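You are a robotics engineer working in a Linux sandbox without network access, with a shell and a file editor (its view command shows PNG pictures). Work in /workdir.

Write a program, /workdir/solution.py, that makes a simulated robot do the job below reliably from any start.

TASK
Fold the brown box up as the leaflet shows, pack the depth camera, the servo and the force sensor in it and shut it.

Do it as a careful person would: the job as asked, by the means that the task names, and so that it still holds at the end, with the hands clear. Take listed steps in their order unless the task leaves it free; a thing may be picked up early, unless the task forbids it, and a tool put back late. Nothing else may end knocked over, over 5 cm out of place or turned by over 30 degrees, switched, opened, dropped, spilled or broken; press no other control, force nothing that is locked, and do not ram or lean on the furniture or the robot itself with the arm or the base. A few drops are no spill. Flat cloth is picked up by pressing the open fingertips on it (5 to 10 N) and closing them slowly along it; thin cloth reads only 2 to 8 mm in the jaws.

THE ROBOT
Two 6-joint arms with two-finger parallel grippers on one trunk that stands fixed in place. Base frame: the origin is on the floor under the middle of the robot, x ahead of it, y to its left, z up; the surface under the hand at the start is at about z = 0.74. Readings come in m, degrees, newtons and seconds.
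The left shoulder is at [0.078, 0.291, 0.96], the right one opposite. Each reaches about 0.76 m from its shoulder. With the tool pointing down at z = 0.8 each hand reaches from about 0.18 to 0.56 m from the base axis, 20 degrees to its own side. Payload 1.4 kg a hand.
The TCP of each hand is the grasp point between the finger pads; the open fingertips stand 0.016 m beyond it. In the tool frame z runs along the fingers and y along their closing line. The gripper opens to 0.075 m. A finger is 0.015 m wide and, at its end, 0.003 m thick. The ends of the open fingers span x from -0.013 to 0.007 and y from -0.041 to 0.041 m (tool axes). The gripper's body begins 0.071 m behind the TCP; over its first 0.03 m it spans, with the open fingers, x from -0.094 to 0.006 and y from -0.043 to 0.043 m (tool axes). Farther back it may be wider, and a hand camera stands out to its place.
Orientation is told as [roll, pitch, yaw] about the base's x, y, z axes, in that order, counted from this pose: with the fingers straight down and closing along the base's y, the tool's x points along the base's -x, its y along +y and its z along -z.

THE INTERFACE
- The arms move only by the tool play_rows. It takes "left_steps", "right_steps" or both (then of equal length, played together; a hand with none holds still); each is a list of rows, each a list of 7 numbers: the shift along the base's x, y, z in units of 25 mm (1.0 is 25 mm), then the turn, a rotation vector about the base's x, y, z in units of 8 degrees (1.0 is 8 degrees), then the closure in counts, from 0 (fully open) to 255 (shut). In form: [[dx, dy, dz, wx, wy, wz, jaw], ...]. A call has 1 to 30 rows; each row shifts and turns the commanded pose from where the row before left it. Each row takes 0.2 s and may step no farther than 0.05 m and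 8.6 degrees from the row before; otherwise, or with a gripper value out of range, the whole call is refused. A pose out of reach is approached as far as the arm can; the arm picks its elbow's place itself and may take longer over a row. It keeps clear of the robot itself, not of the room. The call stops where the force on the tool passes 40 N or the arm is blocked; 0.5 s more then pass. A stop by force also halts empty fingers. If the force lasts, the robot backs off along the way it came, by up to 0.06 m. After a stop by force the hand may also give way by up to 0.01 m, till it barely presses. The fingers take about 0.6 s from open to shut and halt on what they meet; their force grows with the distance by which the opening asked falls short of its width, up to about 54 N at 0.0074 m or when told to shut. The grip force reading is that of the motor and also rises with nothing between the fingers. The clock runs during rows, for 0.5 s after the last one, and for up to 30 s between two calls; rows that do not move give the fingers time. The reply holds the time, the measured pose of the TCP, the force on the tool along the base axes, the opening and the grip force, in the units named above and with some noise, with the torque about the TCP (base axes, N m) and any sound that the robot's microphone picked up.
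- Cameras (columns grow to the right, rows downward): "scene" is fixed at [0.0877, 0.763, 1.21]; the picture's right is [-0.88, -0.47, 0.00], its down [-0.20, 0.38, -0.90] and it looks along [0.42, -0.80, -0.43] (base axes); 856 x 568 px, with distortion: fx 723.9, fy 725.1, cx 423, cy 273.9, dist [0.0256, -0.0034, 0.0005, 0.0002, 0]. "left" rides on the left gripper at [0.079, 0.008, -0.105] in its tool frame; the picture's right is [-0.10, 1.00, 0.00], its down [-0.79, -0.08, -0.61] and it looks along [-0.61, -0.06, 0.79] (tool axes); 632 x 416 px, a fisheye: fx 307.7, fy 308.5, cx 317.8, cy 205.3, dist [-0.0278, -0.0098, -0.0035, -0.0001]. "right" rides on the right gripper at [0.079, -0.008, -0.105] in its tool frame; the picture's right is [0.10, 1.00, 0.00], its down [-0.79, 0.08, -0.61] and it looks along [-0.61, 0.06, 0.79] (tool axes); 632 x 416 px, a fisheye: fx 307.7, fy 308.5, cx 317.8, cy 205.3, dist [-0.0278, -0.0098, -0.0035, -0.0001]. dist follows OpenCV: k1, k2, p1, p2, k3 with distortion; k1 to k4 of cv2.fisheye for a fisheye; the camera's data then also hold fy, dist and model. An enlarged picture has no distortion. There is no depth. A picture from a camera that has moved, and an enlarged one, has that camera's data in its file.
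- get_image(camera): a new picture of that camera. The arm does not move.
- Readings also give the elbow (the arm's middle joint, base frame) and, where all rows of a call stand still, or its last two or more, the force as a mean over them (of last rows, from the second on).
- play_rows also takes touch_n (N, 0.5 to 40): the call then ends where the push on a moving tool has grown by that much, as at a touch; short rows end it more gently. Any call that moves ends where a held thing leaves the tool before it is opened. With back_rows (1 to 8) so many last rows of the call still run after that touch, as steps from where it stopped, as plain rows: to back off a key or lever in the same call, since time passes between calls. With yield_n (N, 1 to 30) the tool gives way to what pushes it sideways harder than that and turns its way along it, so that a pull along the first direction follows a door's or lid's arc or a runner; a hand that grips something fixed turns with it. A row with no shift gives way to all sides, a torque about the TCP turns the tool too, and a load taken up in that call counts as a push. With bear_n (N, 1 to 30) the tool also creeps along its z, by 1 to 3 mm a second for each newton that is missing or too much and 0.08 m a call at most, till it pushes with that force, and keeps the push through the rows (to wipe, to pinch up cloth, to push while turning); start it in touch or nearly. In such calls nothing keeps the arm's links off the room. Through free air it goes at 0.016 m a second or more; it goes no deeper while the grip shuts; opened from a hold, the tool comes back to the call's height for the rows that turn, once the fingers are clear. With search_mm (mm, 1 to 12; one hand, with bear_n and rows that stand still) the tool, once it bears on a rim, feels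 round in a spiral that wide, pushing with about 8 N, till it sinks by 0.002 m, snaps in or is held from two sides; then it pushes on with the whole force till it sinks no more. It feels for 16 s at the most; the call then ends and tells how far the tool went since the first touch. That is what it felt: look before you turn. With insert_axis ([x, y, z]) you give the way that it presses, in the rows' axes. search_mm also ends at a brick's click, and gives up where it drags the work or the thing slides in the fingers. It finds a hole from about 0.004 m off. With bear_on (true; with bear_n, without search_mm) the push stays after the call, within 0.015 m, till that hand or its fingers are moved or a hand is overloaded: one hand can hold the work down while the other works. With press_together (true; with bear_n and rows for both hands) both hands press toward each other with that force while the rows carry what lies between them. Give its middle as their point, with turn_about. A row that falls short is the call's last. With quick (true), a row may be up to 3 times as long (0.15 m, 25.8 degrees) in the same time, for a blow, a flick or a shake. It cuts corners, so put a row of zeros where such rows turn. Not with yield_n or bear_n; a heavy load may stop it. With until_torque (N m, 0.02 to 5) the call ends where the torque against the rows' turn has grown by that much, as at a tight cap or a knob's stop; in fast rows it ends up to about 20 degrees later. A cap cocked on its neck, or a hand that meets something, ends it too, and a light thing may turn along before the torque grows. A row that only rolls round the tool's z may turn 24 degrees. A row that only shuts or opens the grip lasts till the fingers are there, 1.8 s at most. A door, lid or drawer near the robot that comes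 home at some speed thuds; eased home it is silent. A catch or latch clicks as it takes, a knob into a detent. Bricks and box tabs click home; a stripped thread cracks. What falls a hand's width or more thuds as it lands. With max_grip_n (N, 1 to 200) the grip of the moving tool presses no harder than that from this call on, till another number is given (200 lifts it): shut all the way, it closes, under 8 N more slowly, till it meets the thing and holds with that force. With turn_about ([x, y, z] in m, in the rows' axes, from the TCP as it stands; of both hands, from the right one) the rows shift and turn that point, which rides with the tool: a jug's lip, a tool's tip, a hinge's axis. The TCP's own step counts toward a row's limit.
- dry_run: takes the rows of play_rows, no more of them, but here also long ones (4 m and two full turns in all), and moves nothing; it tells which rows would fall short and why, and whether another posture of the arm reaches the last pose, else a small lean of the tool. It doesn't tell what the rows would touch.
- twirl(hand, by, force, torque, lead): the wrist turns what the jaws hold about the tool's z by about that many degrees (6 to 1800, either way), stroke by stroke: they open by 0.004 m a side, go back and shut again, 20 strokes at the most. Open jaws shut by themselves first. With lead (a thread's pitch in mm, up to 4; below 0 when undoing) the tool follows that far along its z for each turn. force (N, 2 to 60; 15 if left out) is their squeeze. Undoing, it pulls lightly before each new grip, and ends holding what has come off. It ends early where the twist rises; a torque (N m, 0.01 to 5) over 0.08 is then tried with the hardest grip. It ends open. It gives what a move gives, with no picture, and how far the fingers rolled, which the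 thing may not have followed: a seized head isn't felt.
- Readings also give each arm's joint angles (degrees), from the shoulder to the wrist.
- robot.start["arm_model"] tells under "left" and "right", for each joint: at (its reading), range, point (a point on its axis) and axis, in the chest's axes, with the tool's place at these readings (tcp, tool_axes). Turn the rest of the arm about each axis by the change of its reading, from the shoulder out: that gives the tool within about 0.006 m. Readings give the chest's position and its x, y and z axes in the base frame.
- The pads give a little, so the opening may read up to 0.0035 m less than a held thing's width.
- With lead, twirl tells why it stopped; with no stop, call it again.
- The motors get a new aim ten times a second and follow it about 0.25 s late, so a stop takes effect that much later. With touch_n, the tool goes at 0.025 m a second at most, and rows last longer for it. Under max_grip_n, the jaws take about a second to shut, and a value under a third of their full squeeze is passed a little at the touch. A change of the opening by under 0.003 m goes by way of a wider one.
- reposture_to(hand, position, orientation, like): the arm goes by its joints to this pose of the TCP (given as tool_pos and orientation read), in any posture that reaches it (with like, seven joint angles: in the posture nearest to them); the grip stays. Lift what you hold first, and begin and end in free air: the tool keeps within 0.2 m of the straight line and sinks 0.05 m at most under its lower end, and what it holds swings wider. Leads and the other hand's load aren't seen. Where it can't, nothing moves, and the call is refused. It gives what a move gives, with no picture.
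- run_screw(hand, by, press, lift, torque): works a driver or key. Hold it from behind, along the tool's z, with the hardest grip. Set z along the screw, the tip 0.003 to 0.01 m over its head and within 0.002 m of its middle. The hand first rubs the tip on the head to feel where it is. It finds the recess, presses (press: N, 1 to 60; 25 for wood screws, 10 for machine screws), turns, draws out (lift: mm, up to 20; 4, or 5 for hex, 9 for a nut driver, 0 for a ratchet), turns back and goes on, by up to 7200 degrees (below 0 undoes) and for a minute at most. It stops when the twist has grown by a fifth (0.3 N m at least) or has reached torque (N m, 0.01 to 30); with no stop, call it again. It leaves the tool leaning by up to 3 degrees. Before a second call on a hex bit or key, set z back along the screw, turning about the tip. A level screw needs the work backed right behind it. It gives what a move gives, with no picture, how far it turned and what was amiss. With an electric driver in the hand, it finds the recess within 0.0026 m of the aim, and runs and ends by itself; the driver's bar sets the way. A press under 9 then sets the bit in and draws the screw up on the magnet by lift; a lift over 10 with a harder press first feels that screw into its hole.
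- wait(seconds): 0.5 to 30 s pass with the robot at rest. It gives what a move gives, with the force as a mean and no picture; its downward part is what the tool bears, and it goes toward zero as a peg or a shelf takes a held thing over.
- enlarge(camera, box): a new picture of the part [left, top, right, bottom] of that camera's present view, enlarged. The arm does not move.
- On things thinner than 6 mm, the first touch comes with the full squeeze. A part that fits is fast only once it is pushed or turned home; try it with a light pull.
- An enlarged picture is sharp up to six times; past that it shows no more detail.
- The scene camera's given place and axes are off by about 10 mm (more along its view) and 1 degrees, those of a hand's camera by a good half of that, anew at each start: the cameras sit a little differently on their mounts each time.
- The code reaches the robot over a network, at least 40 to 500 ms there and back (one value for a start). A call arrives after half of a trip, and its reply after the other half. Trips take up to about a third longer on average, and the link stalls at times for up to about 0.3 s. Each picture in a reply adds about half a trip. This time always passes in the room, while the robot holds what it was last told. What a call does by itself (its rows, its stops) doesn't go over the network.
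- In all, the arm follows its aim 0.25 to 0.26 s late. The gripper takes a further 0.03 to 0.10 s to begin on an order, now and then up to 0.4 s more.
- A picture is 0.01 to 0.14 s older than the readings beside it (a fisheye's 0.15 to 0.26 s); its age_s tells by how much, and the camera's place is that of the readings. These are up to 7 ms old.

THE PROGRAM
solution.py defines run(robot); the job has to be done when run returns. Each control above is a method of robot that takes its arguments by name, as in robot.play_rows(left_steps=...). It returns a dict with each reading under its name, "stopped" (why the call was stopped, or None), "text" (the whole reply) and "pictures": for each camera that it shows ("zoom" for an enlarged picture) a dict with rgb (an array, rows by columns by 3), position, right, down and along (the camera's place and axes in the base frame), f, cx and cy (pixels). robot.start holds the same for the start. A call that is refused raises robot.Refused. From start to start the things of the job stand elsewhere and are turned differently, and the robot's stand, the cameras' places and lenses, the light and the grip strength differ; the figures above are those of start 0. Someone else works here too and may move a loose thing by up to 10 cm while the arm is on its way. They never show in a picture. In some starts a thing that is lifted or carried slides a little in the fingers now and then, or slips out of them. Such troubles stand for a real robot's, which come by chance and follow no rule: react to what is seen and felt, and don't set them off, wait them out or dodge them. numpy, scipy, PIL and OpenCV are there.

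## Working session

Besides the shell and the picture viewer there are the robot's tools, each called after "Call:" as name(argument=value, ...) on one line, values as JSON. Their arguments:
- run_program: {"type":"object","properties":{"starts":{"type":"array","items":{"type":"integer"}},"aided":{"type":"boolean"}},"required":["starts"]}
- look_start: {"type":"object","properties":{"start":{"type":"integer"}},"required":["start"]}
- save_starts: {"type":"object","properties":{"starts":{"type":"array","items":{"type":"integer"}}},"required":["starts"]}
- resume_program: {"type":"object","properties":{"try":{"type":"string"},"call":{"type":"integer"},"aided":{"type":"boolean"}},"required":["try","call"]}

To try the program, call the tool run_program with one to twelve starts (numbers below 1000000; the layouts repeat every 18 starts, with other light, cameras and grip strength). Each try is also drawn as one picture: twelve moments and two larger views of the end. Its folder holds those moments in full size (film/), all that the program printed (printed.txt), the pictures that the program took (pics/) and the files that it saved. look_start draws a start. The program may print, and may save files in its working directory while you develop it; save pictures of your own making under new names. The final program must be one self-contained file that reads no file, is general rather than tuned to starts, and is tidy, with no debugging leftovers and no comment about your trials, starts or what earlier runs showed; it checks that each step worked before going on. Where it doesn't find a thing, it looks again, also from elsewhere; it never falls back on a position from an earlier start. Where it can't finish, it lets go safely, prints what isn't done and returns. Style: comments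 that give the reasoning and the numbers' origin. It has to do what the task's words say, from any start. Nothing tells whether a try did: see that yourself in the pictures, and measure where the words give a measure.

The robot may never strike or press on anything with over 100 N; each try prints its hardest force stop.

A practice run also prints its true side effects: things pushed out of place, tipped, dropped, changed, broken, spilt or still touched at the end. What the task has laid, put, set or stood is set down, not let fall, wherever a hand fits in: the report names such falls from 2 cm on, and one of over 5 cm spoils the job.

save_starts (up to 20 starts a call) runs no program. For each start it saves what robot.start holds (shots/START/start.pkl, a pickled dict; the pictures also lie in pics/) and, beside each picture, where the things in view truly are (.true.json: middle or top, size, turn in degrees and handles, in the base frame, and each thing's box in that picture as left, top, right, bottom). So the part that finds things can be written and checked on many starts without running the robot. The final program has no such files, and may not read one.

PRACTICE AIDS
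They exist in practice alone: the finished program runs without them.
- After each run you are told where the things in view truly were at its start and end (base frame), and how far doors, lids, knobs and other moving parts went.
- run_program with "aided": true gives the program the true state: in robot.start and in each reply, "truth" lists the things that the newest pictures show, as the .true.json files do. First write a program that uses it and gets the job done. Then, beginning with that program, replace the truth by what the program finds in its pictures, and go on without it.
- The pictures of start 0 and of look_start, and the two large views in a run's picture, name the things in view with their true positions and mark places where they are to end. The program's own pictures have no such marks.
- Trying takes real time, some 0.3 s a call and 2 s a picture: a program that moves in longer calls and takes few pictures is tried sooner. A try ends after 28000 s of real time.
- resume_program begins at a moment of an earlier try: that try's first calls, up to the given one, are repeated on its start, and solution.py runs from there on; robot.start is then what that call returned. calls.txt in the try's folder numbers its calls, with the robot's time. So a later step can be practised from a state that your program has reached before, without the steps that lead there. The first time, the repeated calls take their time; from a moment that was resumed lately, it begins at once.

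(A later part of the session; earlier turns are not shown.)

Call:
run_program(starts=[36,37,39,40,44,45,47,52], aided=true)

```text
start 36: the program ran to its end; ended at 406 s after 209 calls; force stops 1, the hardest at 40 N; side effects: none; picture: runs/069_start36/film.png
truly, at the start (base frame, m): brown box middle [0.514, 0.03, 0.741], turned -169.0 degrees; depth camera middle [0.509, -0.331, 0.75], turned 34.0 degrees; brown box inside top [0.514, 0.028, 0.743], turned -169.0 degrees; servo middle [0.5, 0.39, 0.75], turned -44.0 degrees; force sensor middle [0.416, 0.334, 0.749], turned 169.0 degrees; brown box right front ear middle [0.384, 0.1, 0.741], turned to -0.0 degrees (shut 90.0, open 0.0); brown box inner wall middle [0.486, 0.17, 0.741], turned to 0.0 degrees (shut 90.0, open 0.0); brown box wall top middle [0.491, 0.145, 0.741], turned to 0.0 degrees (shut 90.0, open 0.0); brown box front wall middle [0.496, 0.12, 0.741], turned to -0.0 degrees (shut 90.0, open 0.0); brown box right side middle [0.402, 0.008, 0.741], turned to 0.0 degrees (shut 90.0, open 0.0); brown box left front ear middle [0.608, 0.144, 0.741], turned to -0.0 degrees (shut 90.0, open 0.0); brown box right lid wing middle [0.447, -0.168, 0.741], turned to 0.0 degrees (shut 90.0, open 0.0); brown box lid flap middle [0.564, -0.226, 0.741], turned to 0.0 degrees (shut 90.0, open 0.0); brown box right back ear middle [0.42, -0.082, 0.741], turned to 0.0 degrees (shut 90.0, open 0.0); brown box left side middle [0.626, 0.052, 0.741], turned to 0.0 degrees (shut 90.0, open 0.0); brown box back wall middle [0.532, -0.06, 0.741], turned to -0.0 degrees (shut 90.0, open 0.0)
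truly, at the end (base frame, m): brown box middle [0.42, 0.072, 0.742], turned -180.0 degrees; depth camera middle [0.509, -0.331, 0.75], turned 34.0 degrees; brown box inside top [0.42, 0.07, 0.743], turned -180.0 degrees; servo middle [0.5, 0.39, 0.75], turned -44.0 degrees; force sensor middle [0.416, 0.334, 0.749], turned 169.0 degrees; brown box front wall middle [0.42, 0.163, 0.742], turned to -0.0 degrees (shut 90.0, open 0.0); brown box wall top middle [0.42, 0.189, 0.742], turned to -0.3 degrees (shut 90.0, open 0.0); brown box inner wall middle [0.42, 0.214, 0.749], turned to 18.8 degrees (shut 90.0, open 0.0); brown box left front ear middle [0.532, 0.166, 0.75], turned to 0.1 degrees (shut 90.0, open 0.0); brown box right front ear middle [0.306, 0.166, 0.747], turned to 0.1 degrees (shut 90.0, open 0.0); brown box left side middle [0.532, 0.072, 0.75], turned to 20.9 degrees (shut 90.0, open 0.0); brown box right side middle [0.306, 0.072, 0.747], turned to 15.1 degrees (shut 90.0, open 0.0); brown box back wall middle [0.42, -0.02, 0.742], turned to 0.0 degrees (shut 90.0, open 0.0); brown box left back ear middle [0.532, -0.019, 0.75], turned to 0.1 degrees (shut 90.0, open 0.0); brown box right back ear middle [0.307, -0.019, 0.747], turned to 0.1 degrees (shut 90.0, open 0.0); brown box lid middle [0.42, -0.107, 0.741], turned to 0.0 degrees (shut 90.0, open 0.0)
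truly, parts that move: brown box right front ear turns from 90 (shut) to 0 (open) degrees: -0 at the start, -0 to 0.1 on the way, 0.1 at the end; brown box inner wall turns from 90 (shut) to 0 (open) degrees: 0 at the start, -0.1 to 41 on the way, 18.8 at the end; brown box wall top turns from 90 (shut) to 0 (open) degrees: 0 at the start, -0.3 to 6.4 on the way, -0.3 at the end; brown box front wall turns from 90 (shut) to 0 (open) degrees: -0 at the start, -0.3 to 0.4 on the way, -0 at the end; brown box right side turns from 90 (shut) to 0 (open) degrees: 0 at the start, 0 to 36.2 on the way, 15.1 at the end; brown box left front ear turns from 90 (shut) to 0 (open) degrees: -0 at the start, -0 to 0.2 on the way, 0.1 at the end; brown box right lid wing turns from 90 (shut) to 0 (open) degrees: 0 at the start, 0 to 8.9 on the way, 0.4 at the end; brown box lid flap turns from 90 (shut) to 0 (open) degrees: 0 at the start, 0 to 1.2 on the way, 1.2 at the end

start 37: the program ran to its end; ended at 404 s after 253 calls; force stops 3, the hardest at 40 N; side effects: none; picture: runs/069_start37/film.png
truly, at the start (base frame, m): brown box middle [0.336, -0.061, 0.741], turned -153.0 degrees; depth camera middle [0.356, -0.464, 0.75], turned -171.0 degrees; brown box inside top [0.337, -0.062, 0.743], turned -153.0 degrees; servo middle [0.499, 0.259, 0.75], turned -87.0 degrees; force sensor middle [0.574, 0.187, 0.749], turned 70.0 degrees; brown box inner wall middle [0.27, 0.066, 0.741], turned to 0.0 degrees (shut 90.0, open 0.0); brown box wall top middle [0.282, 0.044, 0.741], turned to -0.0 degrees (shut 90.0, open 0.0); brown box front wall middle [0.294, 0.021, 0.741], turned to -0.0 degrees (shut 90.0, open 0.0); brown box right back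 ear middle [0.277, -0.194, 0.741], turned to 0.0 degrees (shut 90.0, open 0.0); brown box right side middle [0.235, -0.113, 0.741], turned to 0.0 degrees (shut 90.0, open 0.0); brown box left front ear middle [0.394, 0.075, 0.741], turned to -0.0 degrees (shut 90.0, open 0.0); brown box back wall middle [0.378, -0.142, 0.741], turned to -0.0 degrees (shut 90.0, open 0.0); brown box right front ear middle [0.191, -0.029, 0.741], turned to -0.0 degrees (shut 90.0, open 0.0); brown box right lid wing middle [0.327, -0.269, 0.741], turned to 0.0 degrees (shut 90.0, open 0.0); brown box lid middle [0.418, -0.219, 0.741], turned to -0.0 degrees (shut 90.0, open 0.0); brown box left side middle [0.437, -0.008, 0.741], turned to 0.0 degrees (shut 90.0, open 0.0)
truly, at the end (base frame, m): brown box middle [0.41, 0.068, 0.742], turned -177.0 degrees; depth camera middle [0.356, -0.464, 0.75], turned -171.0 degrees; brown box inside top [0.411, 0.066, 0.743], turned -177.0 degrees; servo middle [0.491, 0.322, 0.75], turned -89.0 degrees; force sensor middle [0.391, 0.32, 0.749], turned 70.0 degrees; brown box front wall middle [0.405, 0.159, 0.742], turned to -0.1 degrees (shut 90.0, open 0.0); brown box wall top middle [0.404, 0.185, 0.742], turned to 0.3 degrees (shut 90.0, open 0.0); brown box inner wall middle [0.403, 0.209, 0.749], turned to 18.4 degrees (shut 90.0, open 0.0); brown box left front ear middle [0.519, 0.168, 0.742], turned to 0.4 degrees (shut 90.0, open 0.0); brown box right front ear middle [0.291, 0.156, 0.742], turned to 0.1 degrees (shut 90.0, open 0.0); brown box left side middle [0.524, 0.074, 0.742], turned to 0.6 degrees (shut 90.0, open 0.0); brown box right side middle [0.296, 0.061, 0.742], turned to 0.2 degrees (shut 90.0, open 0.0); brown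 box back wall middle [0.416, -0.024, 0.742], turned to 0.0 degrees (shut 90.0, open 0.0); brown box left back ear middle [0.529, -0.017, 0.742], turned to 0.3 degrees (shut 90.0, open 0.0); brown box right back ear middle [0.302, -0.03, 0.742], turned to 0.4 degrees (shut 90.0, open 0.0); brown box lid middle [0.42, -0.11, 0.741], turned to 0.0 degrees (shut 90.0, open 0.0)
truly, parts that move: brown box inner wall turns from 90 (shut) to 0 (open) degrees: 0 at the start, 0 to 40.7 on the way, 18.4 at the end; brown box wall top turns from 90 (shut) to 0 (open) degrees: -0 at the start, -0.2 to 9.3 on the way, 0.3 at the end; brown box front wall turns from 90 (shut) to 0 (open) degrees: -0 at the start, -0.3 to 1 on the way, -0.1 at the end; brown box right back ear turns from 90 (shut) to 0 (open) degrees: 0 at the start, 0 to 0.5 on the way, 0.4 at the end; brown box right side turns from 90 (shut) to 0 (open) degrees: 0 at the start, 0 to 0.3 on the way, 0.2 at the end; brown box left front ear turns from 90 (shut) to 0 (open) degrees: -0 at the start, -0 to 0.5 on the way, 0.4 at the end; brown box back wall turns from 90 (shut) to 0 (open) degrees: -0 at the start, -0.2 to 0.1 on the way, 0 at the end; brown box right front ear turns from 90 (shut) to 0 (open) degrees: -0 at the start, -0 to 0.1 on the way, 0.1 at the end

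start 39: the program ran to its end; ended at 451 s after 244 calls; force stops 7, the hardest at 49 N; side effects: none; picture: runs/069_start39/film.png
truly, at the start (base frame, m): brown box middle [0.336, 0.061, 0.741], turned -155.0 degrees; depth camera middle [0.436, -0.336, 0.75], turned 10.0 degrees; brown box inside top [0.337, 0.059, 0.743], turned -155.0 degrees; servo middle [0.368, 0.387, 0.75], turned -136.0 degrees; force sensor middle [0.251, 0.277, 0.749], turned -132.0 degrees; brown box right back ear middle [0.27, -0.07, 0.741], turned to 0.0 degrees (shut 90.0, open 0.0); brown box inner wall middle [0.276, 0.191, 0.741], turned to 0.0 degrees (shut 90.0, open 0.0); brown box right side middle [0.232, 0.013, 0.741], turned to 0.0 degrees (shut 90.0, open 0.0); brown box wall top middle [0.287, 0.168, 0.741], turned to -0.0 degrees (shut 90.0, open 0.0); brown box left front ear middle [0.4, 0.194, 0.741], turned to -0.0 degrees (shut 90.0, open 0.0); brown box front wall middle [0.297, 0.144, 0.741], turned to -0.0 degrees (shut 90.0, open 0.0); brown box back wall middle [0.374, -0.023, 0.741], turned to -0.0 degrees (shut 90.0, open 0.0); brown box right lid wing middle [0.317, -0.147, 0.741], turned to 0.0 degrees (shut 90.0, open 0.0); brown box lid middle [0.41, -0.101, 0.741], turned to -0.0 degrees (shut 90.0, open 0.0); brown box left side middle [0.44, 0.109, 0.741], turned to 0.0 degrees (shut 90.0, open 0.0); brown box right front ear middle [0.193, 0.099, 0.741], turned to -0.0 degrees (shut 90.0, open 0.0)
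truly, at the end (base frame, m): brown box middle [0.397, 0.071, 0.742], turned -168.0 degrees; depth camera middle [0.436, -0.336, 0.75], turned 10.0 degrees; brown box inside top [0.397, 0.069, 0.743], turned -168.0 degrees; servo middle [0.368, 0.387, 0.75], turned -136.0 degrees; force sensor middle [0.251, 0.277, 0.749], turned -132.0 degrees; brown box front wall middle [0.378, 0.161, 0.742], turned to -0.3 degrees (shut 90.0, open 0.0); brown box wall top middle [0.372, 0.186, 0.742], turned to -0.5 degrees (shut 90.0, open 0.0); brown box inner wall middle [0.367, 0.21, 0.749], turned to 19.3 degrees (shut 90.0, open 0.0); brown box right front ear middle [0.266, 0.139, 0.742], turned to 0.3 degrees (shut 90.0, open 0.0); brown box right side middle [0.286, 0.047, 0.742], turned to 0.5 degrees (shut 90.0, open 0.0); brown box left front ear middle [0.486, 0.187, 0.752], turned to 0.1 degrees (shut 90.0, open 0.0); brown box left side middle [0.506, 0.095, 0.752], turned to 26.3 degrees (shut 90.0, open 0.0); brown box back wall middle [0.417, -0.019, 0.742], turned to 0.0 degrees (shut 90.0, open 0.0); brown box right back ear middle [0.305, -0.042, 0.742], turned to 0.4 degrees (shut 90.0, open 0.0); brown box left back ear middle [0.526, 0.006, 0.751], turned to 0.0 degrees (shut 90.0, open 0.0); brown box lid middle [0.435, -0.103, 0.742], turned to 0.1 degrees (shut 90.0, open 0.0)
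truly, parts that move: brown box right back ear turns from 90 (shut) to 0 (open) degrees: 0 at the start, 0 to 0.4 on the way, 0.4 at the end; brown box inner wall turns from 90 (shut) to 0 (open) degrees: 0 at the start, 0 to 41.3 on the way, 19.3 at the end; brown box right side turns from 90 (shut) to 0 (open) degrees: 0 at the start, 0 to 0.7 on the way, 0.5 at the end; brown box wall top turns from 90 (shut) to 0 (open) degrees: -0 at the start, -0.5 to 6.2 on the way, -0.5 at the end; brown box left front ear turns from 90 (shut) to 0 (open) degrees: -0 at the start, -0 to 0.2 on the way, 0.1 at the end; brown box front wall turns from 90 (shut) to 0 (open) degrees: -0 at the start, -0.3 to 0.3 on the way, -0.3 at the end; brown box back wall turns from 90 (shut) to 0 (open) degrees: -0 at the start, -0.2 to 0.1 on the way, 0 at the end; brown box right lid wing turns from 90 (shut) to 0 (open) degrees: 0 at the start, 0 to 42.7 on the way, 17.7 at the end

start 40: the program ran to its end; ended at 391 s after 233 calls; force stops 1, the hardest at 40 N; side effects: none; picture: runs/069_start40/film.png
truly, at the start (base frame, m): brown box middle [0.378, -0.006, 0.741], turned -158.0 degrees; depth camera middle [0.317, -0.532, 0.75], turned 51.0 degrees; brown box inside top [0.379, -0.007, 0.743], turned -158.0 degrees; servo middle [0.435, 0.214, 0.75], turned 153.0 degrees; force sensor middle [0.311, 0.177, 0.749], turned 1.0 degrees; brown box front wall middle [0.343, 0.079, 0.741], turned to -0.0 degrees (shut 90.0, open 0.0); brown box right lid wing middle [0.351, -0.213, 0.741], turned to 0.0 degrees (shut 90.0, open 0.0); brown box wall top middle [0.334, 0.103, 0.741], turned to -0.0 degrees (shut 90.0, open 0.0); brown box inner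 wall middle [0.324, 0.127, 0.741], turned to 0.0 degrees (shut 90.0, open 0.0); brown box right back ear middle [0.308, -0.133, 0.741], turned to 0.0 degrees (shut 90.0, open 0.0); brown box right front ear middle [0.237, 0.038, 0.741], turned to -0.0 degrees (shut 90.0, open 0.0); brown box lid middle [0.446, -0.171, 0.741], turned to -0.0 degrees (shut 90.0, open 0.0); brown box back wall middle [0.413, -0.091, 0.741], turned to -0.0 degrees (shut 90.0, open 0.0); brown box left front ear middle [0.448, 0.125, 0.741], turned to -0.0 degrees (shut 90.0, open 0.0); brown box right side middle [0.273, -0.049, 0.741], turned to 0.0 degrees (shut 90.0, open 0.0); brown box lid flap middle [0.477, -0.246, 0.741], turned to 0.0 degrees (shut 90.0, open 0.0)
truly, at the end (base frame, m): brown box middle [0.406, 0.07, 0.742], turned -175.0 degrees; depth camera middle [0.317, -0.532, 0.75], turned 51.0 degrees; brown box inside top [0.407, 0.069, 0.743], turned -175.0 degrees; servo middle [0.429, 0.32, 0.75], turned 153.0 degrees; force sensor middle [0.329, 0.321, 0.749], turned 4.0 degrees; brown box front wall middle [0.398, 0.162, 0.742], turned to -0.1 degrees (shut 90.0, open 0.0); brown box wall top middle [0.395, 0.187, 0.742], turned to 0.5 degrees (shut 90.0, open 0.0); brown box inner wall middle [0.393, 0.213, 0.742], turned to 0.1 degrees (shut 90.0, open 0.0); brown box left front ear middle [0.511, 0.175, 0.742], turned to 0.2 degrees (shut 90.0, open 0.0); brown box right front ear middle [0.284, 0.154, 0.742], turned to 0.5 degrees (shut 90.0, open 0.0); brown box left side middle [0.52, 0.081, 0.742], turned to 0.1 degrees (shut 90.0, open 0.0); brown box right side middle [0.293, 0.06, 0.742], turned to 0.1 degrees (shut 90.0, open 0.0); brown box back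 wall middle [0.415, -0.021, 0.742], turned to 0.0 degrees (shut 90.0, open 0.0); brown box left back ear middle [0.528, -0.01, 0.742], turned to 0.3 degrees (shut 90.0, open 0.0); brown box right back ear middle [0.302, -0.031, 0.742], turned to 0.1 degrees (shut 90.0, open 0.0); brown box lid middle [0.423, -0.107, 0.742], turned to -0.0 degrees (shut 90.0, open 0.0)
truly, parts that move: brown box front wall turns from 90 (shut) to 0 (open) degrees: -0 at the start, -0.1 to 0.6 on the way, -0.1 at the end; brown box right lid wing turns from 90 (shut) to 0 (open) degrees: 0 at the start, -0.4 to 6.4 on the way, 0.3 at the end; brown box wall top turns from 90 (shut) to 0 (open) degrees: -0 at the start, -0.1 to 0.5 on the way, 0.5 at the end; brown box inner wall turns from 90 (shut) to 0 (open) degrees: 0 at the start, 0 to 0.1 on the way, 0.1 at the end; brown box right back ear turns from 90 (shut) to 0 (open) degrees: 0 at the start, 0 to 0.1 on the way, 0.1 at the end; brown box right front ear turns from 90 (shut) to 0 (open) degrees: -0 at the start, -0 to 0.6 on the way, 0.5 at the end; brown box lid turns from 90 (shut) to 0 (open) degrees: -0 at the start, -0.1 to 0.1 on the way, -0 at the end; brown box back wall turns from 90 (shut) to 0 (open) degrees: -0 at the start, -0.2 to -0 on the way, 0 at the end

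start 44: the program ran to its end; ended at 473 s after 273 calls; force stops 1, the hardest at 40 N; side effects: none; picture: runs/069_start44/film.png
truly, at the start (base frame, m): brown box middle [0.519, 0.061, 0.741], turned -154.0 degrees; depth camera middle [0.641, -0.317, 0.75], turned 135.0 degrees; brown box inside top [0.52, 0.059, 0.743], turned -154.0 degrees; servo middle [0.43, 0.274, 0.75], turned -47.0 degrees; force sensor middle [0.315, 0.235, 0.749], turned 98.0 degrees; brown box right front ear middle [0.375, 0.095, 0.741], turned to -0.0 degrees (shut 90.0, open 0.0); brown box inner wall middle [0.456, 0.189, 0.741], turned to 0.0 degrees (shut 90.0, open 0.0); brown box wall top middle [0.467, 0.166, 0.741], turned to -0.0 degrees (shut 90.0, open 0.0); brown box front wall middle [0.479, 0.143, 0.741], turned to -0.0 degrees (shut 90.0, open 0.0); brown box right side middle [0.416, 0.01, 0.741], turned to 0.0 degrees (shut 90.0, open 0.0); brown box right back ear middle [0.457, -0.071, 0.741], turned to 0.0 degrees (shut 90.0, open 0.0); brown box right lid wing middle [0.505, -0.148, 0.741], turned to 0.0 degrees (shut 90.0, open 0.0); brown box left front ear middle [0.58, 0.196, 0.741], turned to -0.0 degrees (shut 90.0, open 0.0); brown box back wall middle [0.559, -0.022, 0.741], turned to -0.0 degrees (shut 90.0, open 0.0); brown box left side middle [0.622, 0.111, 0.741], turned to 0.0 degrees (shut 90.0, open 0.0); brown box lid middle [0.597, -0.099, 0.741], turned to -0.0 degrees (shut 90.0, open 0.0)
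truly, at the end (base frame, m): brown box middle [0.377, 0.035, 0.742], turned -176.0 degrees; depth camera middle [0.641, -0.317, 0.75], turned 135.0 degrees; brown box inside top [0.377, 0.033, 0.743], turned -176.0 degrees; servo middle [0.428, 0.321, 0.75], turned -47.0 degrees; force sensor middle [0.28, 0.301, 0.749], turned 98.0 degrees; brown box back wall middle [0.383, -0.057, 0.742], turned to -0.1 degrees (shut 90.0, open 0.0); brown box lid middle [0.389, -0.143, 0.741], turned to 0.1 degrees (shut 90.0, open 0.0); brown box inner wall middle [0.367, 0.177, 0.742], turned to 0.2 degrees (shut 90.0, open 0.0); brown box wall top middle [0.369, 0.152, 0.742], turned to -0.1 degrees (shut 90.0, open 0.0); brown box left front ear middle [0.481, 0.136, 0.752], turned to 0.3 degrees (shut 90.0, open 0.0); brown box front wall middle [0.37, 0.126, 0.742], turned to 0.3 degrees (shut 90.0, open 0.0); brown box left back ear middle [0.494, -0.049, 0.752], turned to -0.0 degrees (shut 90.0, open 0.0); brown box left lid wing middle [0.49, -0.139, 0.749], turned to 27.8 degrees (shut 90.0, open 0.0); brown box right back ear middle [0.27, -0.064, 0.747], turned to 0.4 degrees (shut 90.0, open 0.0); brown box right lid wing middle [0.285, -0.153, 0.742], turned to 1.0 degrees (shut 90.0, open 0.0); brown box lid flap middle [0.394, -0.225, 0.742], turned to 1.1 degrees (shut 90.0, open 0.0)
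truly, parts that move: brown box right front ear turns from 90 (shut) to 0 (open) degrees: -0 at the start, -0 to 0.1 on the way, 0.1 at the end; brown box inner wall turns from 90 (shut) to 0 (open) degrees: 0 at the start, 0 to 0.3 on the way, 0.2 at the end; brown box wall top turns from 90 (shut) to 0 (open) degrees: -0 at the start, -0.2 to -0 on the way, -0.1 at the end; brown box front wall turns from 90 (shut) to 0 (open) degrees: -0 at the start, -0.3 to 0.6 on the way, 0.3 at the end; brown box right side turns from 90 (shut) to 0 (open) degrees: 0 at the start, 0 to 36 on the way, 14 at the end; brown box right back ear turns from 90 (shut) to 0 (open) degrees: 0 at the start, 0 to 0.4 on the way, 0.4 at the end; brown box right lid wing turns from 90 (shut) to 0 (open) degrees: 0 at the start, 0 to 1.1 on the way, 1 at the end; brown box left front ear turns from 90 (shut) to 0 (open) degrees: -0 at the start, -0 to 0.3 on the way, 0.3 at the end

start 45: the program ran to its end; ended at 384 s after 233 calls; force stops 0; side effects: none; picture: runs/069_start45/film.png
truly, at the start (base frame, m): brown box middle [0.448, 0.077, 0.741], turned 157.0 degrees; depth camera middle [0.549, -0.3, 0.75], turned 81.0 degrees; brown box inside top [0.448, 0.076, 0.743], turned 157.0 degrees; servo middle [0.317, 0.255, 0.75], turned -45.0 degrees; force sensor middle [0.551, 0.241, 0.749], turned 119.0 degrees; brown box right lid wing middle [0.283, -0.05, 0.741], turned to 0.0 degrees (shut 90.0, open 0.0); brown box right front ear middle [0.379, 0.208, 0.741], turned to -0.0 degrees (shut 90.0, open 0.0); brown box right side middle [0.343, 0.121, 0.741], turned to 0.0 degrees (shut 90.0, open 0.0); brown box right back ear middle [0.308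, 0.037, 0.741], turned to 0.0 degrees (shut 90.0, open 0.0); brown box lid middle [0.38, -0.087, 0.741], turned to 0.0 degrees (shut 90.0, open 0.0); brown box lid flap middle [0.348, -0.163, 0.741], turned to 0.0 degrees (shut 90.0, open 0.0); brown box front wall middle [0.484, 0.162, 0.741], turned to -0.0 degrees (shut 90.0, open 0.0); brown box wall top middle [0.494, 0.186, 0.741], turned to -0.0 degrees (shut 90.0, open 0.0); brown box back wall middle [0.413, -0.007, 0.741], turned to -0.0 degrees (shut 90.0, open 0.0); brown box inner wall middle [0.503, 0.209, 0.741], turned to 0.0 degrees (shut 90.0, open 0.0); brown box left lid wing middle [0.474, -0.13, 0.741], turned to 0.0 degrees (shut 90.0, open 0.0)
truly, at the end (base frame, m): brown box middle [0.423, 0.069, 0.742], turned 177.0 degrees; depth camera middle [0.549, -0.3, 0.75], turned 81.0 degrees; brown box inside top [0.423, 0.067, 0.743], turned 177.0 degrees; servo middle [0.399, 0.3, 0.75], turned -42.0 degrees; force sensor middle [0.488, 0.334, 0.749], turned 119.0 degrees; brown box front wall middle [0.427, 0.16, 0.742], turned to -0.2 degrees (shut 90.0, open 0.0); brown box wall top middle [0.428, 0.186, 0.742], turned to -0.3 degrees (shut 90.0, open 0.0); brown box inner wall middle [0.43, 0.211, 0.746], turned to 13.1 degrees (shut 90.0, open 0.0); brown box right front ear middle [0.313, 0.168, 0.742], turned to 0.3 degrees (shut 90.0, open 0.0); brown box left front ear middle [0.541, 0.158, 0.742], turned to 0.2 degrees (shut 90.0, open 0.0); brown box right side middle [0.309, 0.074, 0.742], turned to 0.1 degrees (shut 90.0, open 0.0); brown box left side middle [0.537, 0.064, 0.742], turned to 0.1 degrees (shut 90.0, open 0.0); brown box back wall middle [0.419, -0.023, 0.742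], turned to 0.0 degrees (shut 90.0, open 0.0); brown box right back ear middle [0.305, -0.017, 0.742], turned to 0.2 degrees (shut 90.0, open 0.0); brown box left back ear middle [0.533, -0.027, 0.742], turned to 0.3 degrees (shut 90.0, open 0.0); brown box lid middle [0.415, -0.109, 0.742], turned to 0.0 degrees (shut 90.0, open 0.0)
truly, parts that move: brown box right lid wing turns from 90 (shut) to 0 (open) degrees: 0 at the start, 0 to 11.4 on the way, 0.3 at the end; brown box right front ear turns from 90 (shut) to 0 (open) degrees: -0 at the start, -0 to 0.3 on the way, 0.3 at the end; brown box right side turns from 90 (shut) to 0 (open) degrees: 0 at the start, 0 to 8.5 on the way, 0.1 at the end; brown box right back ear turns from 90 (shut) to 0 (open) degrees: 0 at the start, 0 to 0.2 on the way, 0.2 at the end; brown box lid turns from 90 (shut) to 0 (open) degrees: 0 at the start, -0.1 to 0.3 on the way, 0 at the end; brown box lid flap turns from 90 (shut) to 0 (open) degrees: 0 at the start, 0 to 48.1 on the way, 23.2 at the end; brown box front wall turns from 90 (shut) to 0 (open) degrees: -0 at the start, -0.3 to 0.7 on the way, -0.2 at the end; brown box wall top turns from 90 (shut) to 0 (open) degrees: -0 at the start, -0.4 to 6.6 on the way, -0.3 at the end

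start 47: the program ran to its end; ended at 385 s after 225 calls; force stops 0; side effects: none; picture: runs/069_start47/film.png
truly, at the start (base frame, m): brown box middle [0.453, -0.004, 0.741], turned -24.0 degrees; depth camera middle [0.295, -0.354, 0.75], turned -50.0 degrees; brown box inside top [0.453, -0.002, 0.743], turned -24.0 degrees; servo middle [0.266, 0.202, 0.75], turned 32.0 degrees; force sensor middle [0.45, 0.329, 0.749], turned -95.0 degrees; brown box left back ear middle [0.385, 0.126, 0.741], turned to 0.0 degrees (shut 90.0, open 0.0); brown box left lid wing middle [0.43, 0.204, 0.741], turned to 0.0 degrees (shut 90.0, open 0.0); brown box left side middle [0.348, 0.042, 0.741], turned to 0.0 degrees (shut 90.0, open 0.0); brown box back wall middle [0.489, 0.081, 0.741], turned to -0.0 degrees (shut 90.0, open 0.0); brown box lid middle [0.524, 0.16, 0.741], turned to -0.0 degrees (shut 90.0, open 0.0); brown box left front ear middle [0.31, -0.044, 0.741], turned to -0.0 degrees (shut 90.0, open 0.0); brown box lid flap middle [0.557, 0.235, 0.741], turned to 0.0 degrees (shut 90.0, open 0.0); brown box inner wall middle [0.395, -0.135, 0.741], turned to 0.0 degrees (shut 90.0, open 0.0); brown box wall top middle [0.406, -0.111, 0.741], turned to -0.0 degrees (shut 90.0, open 0.0); brown box front wall middle [0.416, -0.088, 0.741], turned to -0.0 degrees (shut 90.0, open 0.0); brown box right lid wing middle [0.62, 0.121, 0.741], turned to 0.0 degrees (shut 90.0, open 0.0)
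truly, at the end (base frame, m): brown box middle [0.413, -0.071, 0.742], turned -3.0 degrees; depth camera middle [0.295, -0.354, 0.75], turned -50.0 degrees; brown box inside top [0.413, -0.07, 0.743], turned -3.0 degrees; servo middle [0.283, 0.26, 0.75], turned 31.0 degrees; force sensor middle [0.45, 0.329, 0.749], turned -95.0 degrees; brown box front wall middle [0.409, -0.163, 0.742], turned to -0.1 degrees (shut 90.0, open 0.0); brown box wall top middle [0.407, -0.189, 0.742], turned to -0.1 degrees (shut 90.0, open 0.0); brown box inner wall middle [0.406, -0.213, 0.749], turned to 19.9 degrees (shut 90.0, open 0.0); brown box left front ear middle [0.295, -0.16, 0.743], turned to 0.5 degrees (shut 90.0, open 0.0); brown box left side middle [0.299, -0.066, 0.743], turned to 4.2 degrees (shut 90.0, open 0.0); brown box right front ear middle [0.522, -0.171, 0.742], turned to 0.4 degrees (shut 90.0, open 0.0); brown box right side middle [0.527, -0.077, 0.742], turned to 0.1 degrees (shut 90.0, open 0.0); brown box back wall middle [0.417, 0.02, 0.742], turned to 0.0 degrees (shut 90.0, open 0.0); brown box left back ear middle [0.304, 0.025, 0.743], turned to 0.5 degrees (shut 90.0, open 0.0); brown box right back ear middle [0.531, 0.014, 0.742], turned to 0.2 degrees (shut 90.0, open 0.0); brown box lid middle [0.421, 0.107, 0.741], turned to 0.0 degrees (shut 90.0, open 0.0)
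truly, parts that move: brown box left back ear turns from 90 (shut) to 0 (open) degrees: 0 at the start, 0 to 0.6 on the way, 0.5 at the end; brown box left lid wing turns from 90 (shut) to 0 (open) degrees: 0 at the start, 0 to 12.1 on the way, 1.2 at the end; brown box left side turns from 90 (shut) to 0 (open) degrees: 0 at the start, 0 to 18.1 on the way, 4.2 at the end; brown box back wall turns from 90 (shut) to 0 (open) degrees: -0 at the start, -0.1 to 0.2 on the way, 0 at the end; brown box lid turns from 90 (shut) to 0 (open) degrees: -0 at the start, -0.2 to 0.1 on the way, 0 at the end; brown box left front ear turns from 90 (shut) to 0 (open) degrees: -0 at the start, -0 to 0.7 on the way, 0.5 at the end; brown box lid flap turns from 90 (shut) to 0 (open) degrees: 0 at the start, 0 to 28.3 on the way, 6.9 at the end; brown box inner wall turns from 90 (shut) to 0 (open) degrees: 0 at the start, 0 to 43 on the way, 19.9 at the end

start 52: the program ran to its end; ended at 385 s after 250 calls; force stops 0; side effects: none; picture: runs/069_start52/film.png
truly, at the start (base frame, m): brown box middle [0.427, -0.07, 0.741], turned -154.0 degrees; depth camera middle [0.444, -0.382, 0.75], turned 73.0 degrees; brown box inside top [0.427, -0.071, 0.743], turned -154.0 degrees; servo middle [0.357, 0.274, 0.75], turned 71.0 degrees; force sensor middle [0.479, 0.184, 0.749], turned -102.0 degrees; brown box inner wall middle [0.365, 0.059, 0.741], turned to 0.0 degrees (shut 90.0, open 0.0); brown box wall top middle [0.376, 0.037, 0.741], turned to -0.0 degrees (shut 90.0, open 0.0); brown box front wall middle [0.387, 0.013, 0.741], turned to -0.0 degrees (shut 90.0, open 0.0); brown box right front ear middle [0.283, -0.034, 0.741], turned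 to -0.0 degrees (shut 90.0, open 0.0); brown box right side middle [0.324, -0.119, 0.741], turned to 0.0 degrees (shut 90.0, open 0.0); brown box right back ear middle [0.364, -0.201, 0.741], turned to 0.0 degrees (shut 90.0, open 0.0); brown box left front ear middle [0.488, 0.065, 0.741], turned to -0.0 degrees (shut 90.0, open 0.0); brown box back wall middle [0.466, -0.152, 0.741], turned to -0.0 degrees (shut 90.0, open 0.0); brown box right lid wing middle [0.412, -0.278, 0.741], turned to 0.0 degrees (shut 90.0, open 0.0); brown box left side middle [0.53, -0.02, 0.741], turned to 0.0 degrees (shut 90.0, open 0.0); brown box lid middle [0.504, -0.23, 0.741], turned to -0.0 degrees (shut 90.0, open 0.0)
truly, at the end (base frame, m): brown box middle [0.396, 0.054, 0.742], turned -172.0 degrees; depth camera middle [0.444, -0.382, 0.75], turned 73.0 degrees; brown box inside top [0.397, 0.053, 0.743], turned -172.0 degrees; servo middle [0.349, 0.325, 0.75], turned 71.0 degrees; force sensor middle [0.477, 0.322, 0.749], turned -102.0 degrees; brown box front wall middle [0.384, 0.145, 0.742], turned to -0.2 degrees (shut 90.0, open 0.0); brown box wall top middle [0.38, 0.171, 0.742], turned to -0.4 degrees (shut 90.0, open 0.0); brown box inner wall middle [0.377, 0.196, 0.746], turned to 13.1 degrees (shut 90.0, open 0.0); brown box right front ear middle [0.272, 0.132, 0.749], turned to 0.1 degrees (shut 90.0, open 0.0); brown box right side middle [0.284, 0.039, 0.749], turned to 17.9 degrees (shut 90.0, open 0.0); brown box left front ear middle [0.496, 0.164, 0.742], turned to 0.1 degrees (shut 90.0, open 0.0); brown box left side middle [0.509, 0.07, 0.742], turned to 0.1 degrees (shut 90.0, open 0.0); brown box back wall middle [0.409, -0.036, 0.742],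 turned to 0.1 degrees (shut 90.0, open 0.0); brown box right back ear middle [0.297, -0.051, 0.748], turned to 0.0 degrees (shut 90.0, open 0.0); brown box left back ear middle [0.522, -0.02, 0.742], turned to 0.0 degrees (shut 90.0, open 0.0); brown box lid middle [0.421, -0.122, 0.741], turned to 0.0 degrees (shut 90.0, open 0.0)
truly, parts that move: brown box inner wall turns from 90 (shut) to 0 (open) degrees: 0 at the start, 0 to 36.4 on the way, 13.1 at the end; brown box wall top turns from 90 (shut) to 0 (open) degrees: -0 at the start, -0.5 to 5.8 on the way, -0.4 at the end; brown box front wall turns from 90 (shut) to 0 (open) degrees: -0 at the start, -0.3 to 0.4 on the way, -0.2 at the end; brown box right front ear turns from 90 (shut) to 0 (open) degrees: -0 at the start, -0 to 0.1 on the way, 0.1 at the end; brown box right side turns from 90 (shut) to 0 (open) degrees: 0 at the start, 0 to 41.4 on the way, 17.9 at the end; brown box right back ear turns from 90 (shut) to 0 (open) degrees: 0 at the start, 0 to 0 on the way, 0 at the end; brown box left front ear turns from 90 (shut) to 0 (open) degrees: -0 at the start, -0 to 0.2 on the way, 0.1 at the end; brown box back wall turns from 90 (shut) to 0 (open) degrees: -0 at the start, -0.2 to 0.1 on the way, 0.1 at the end
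```

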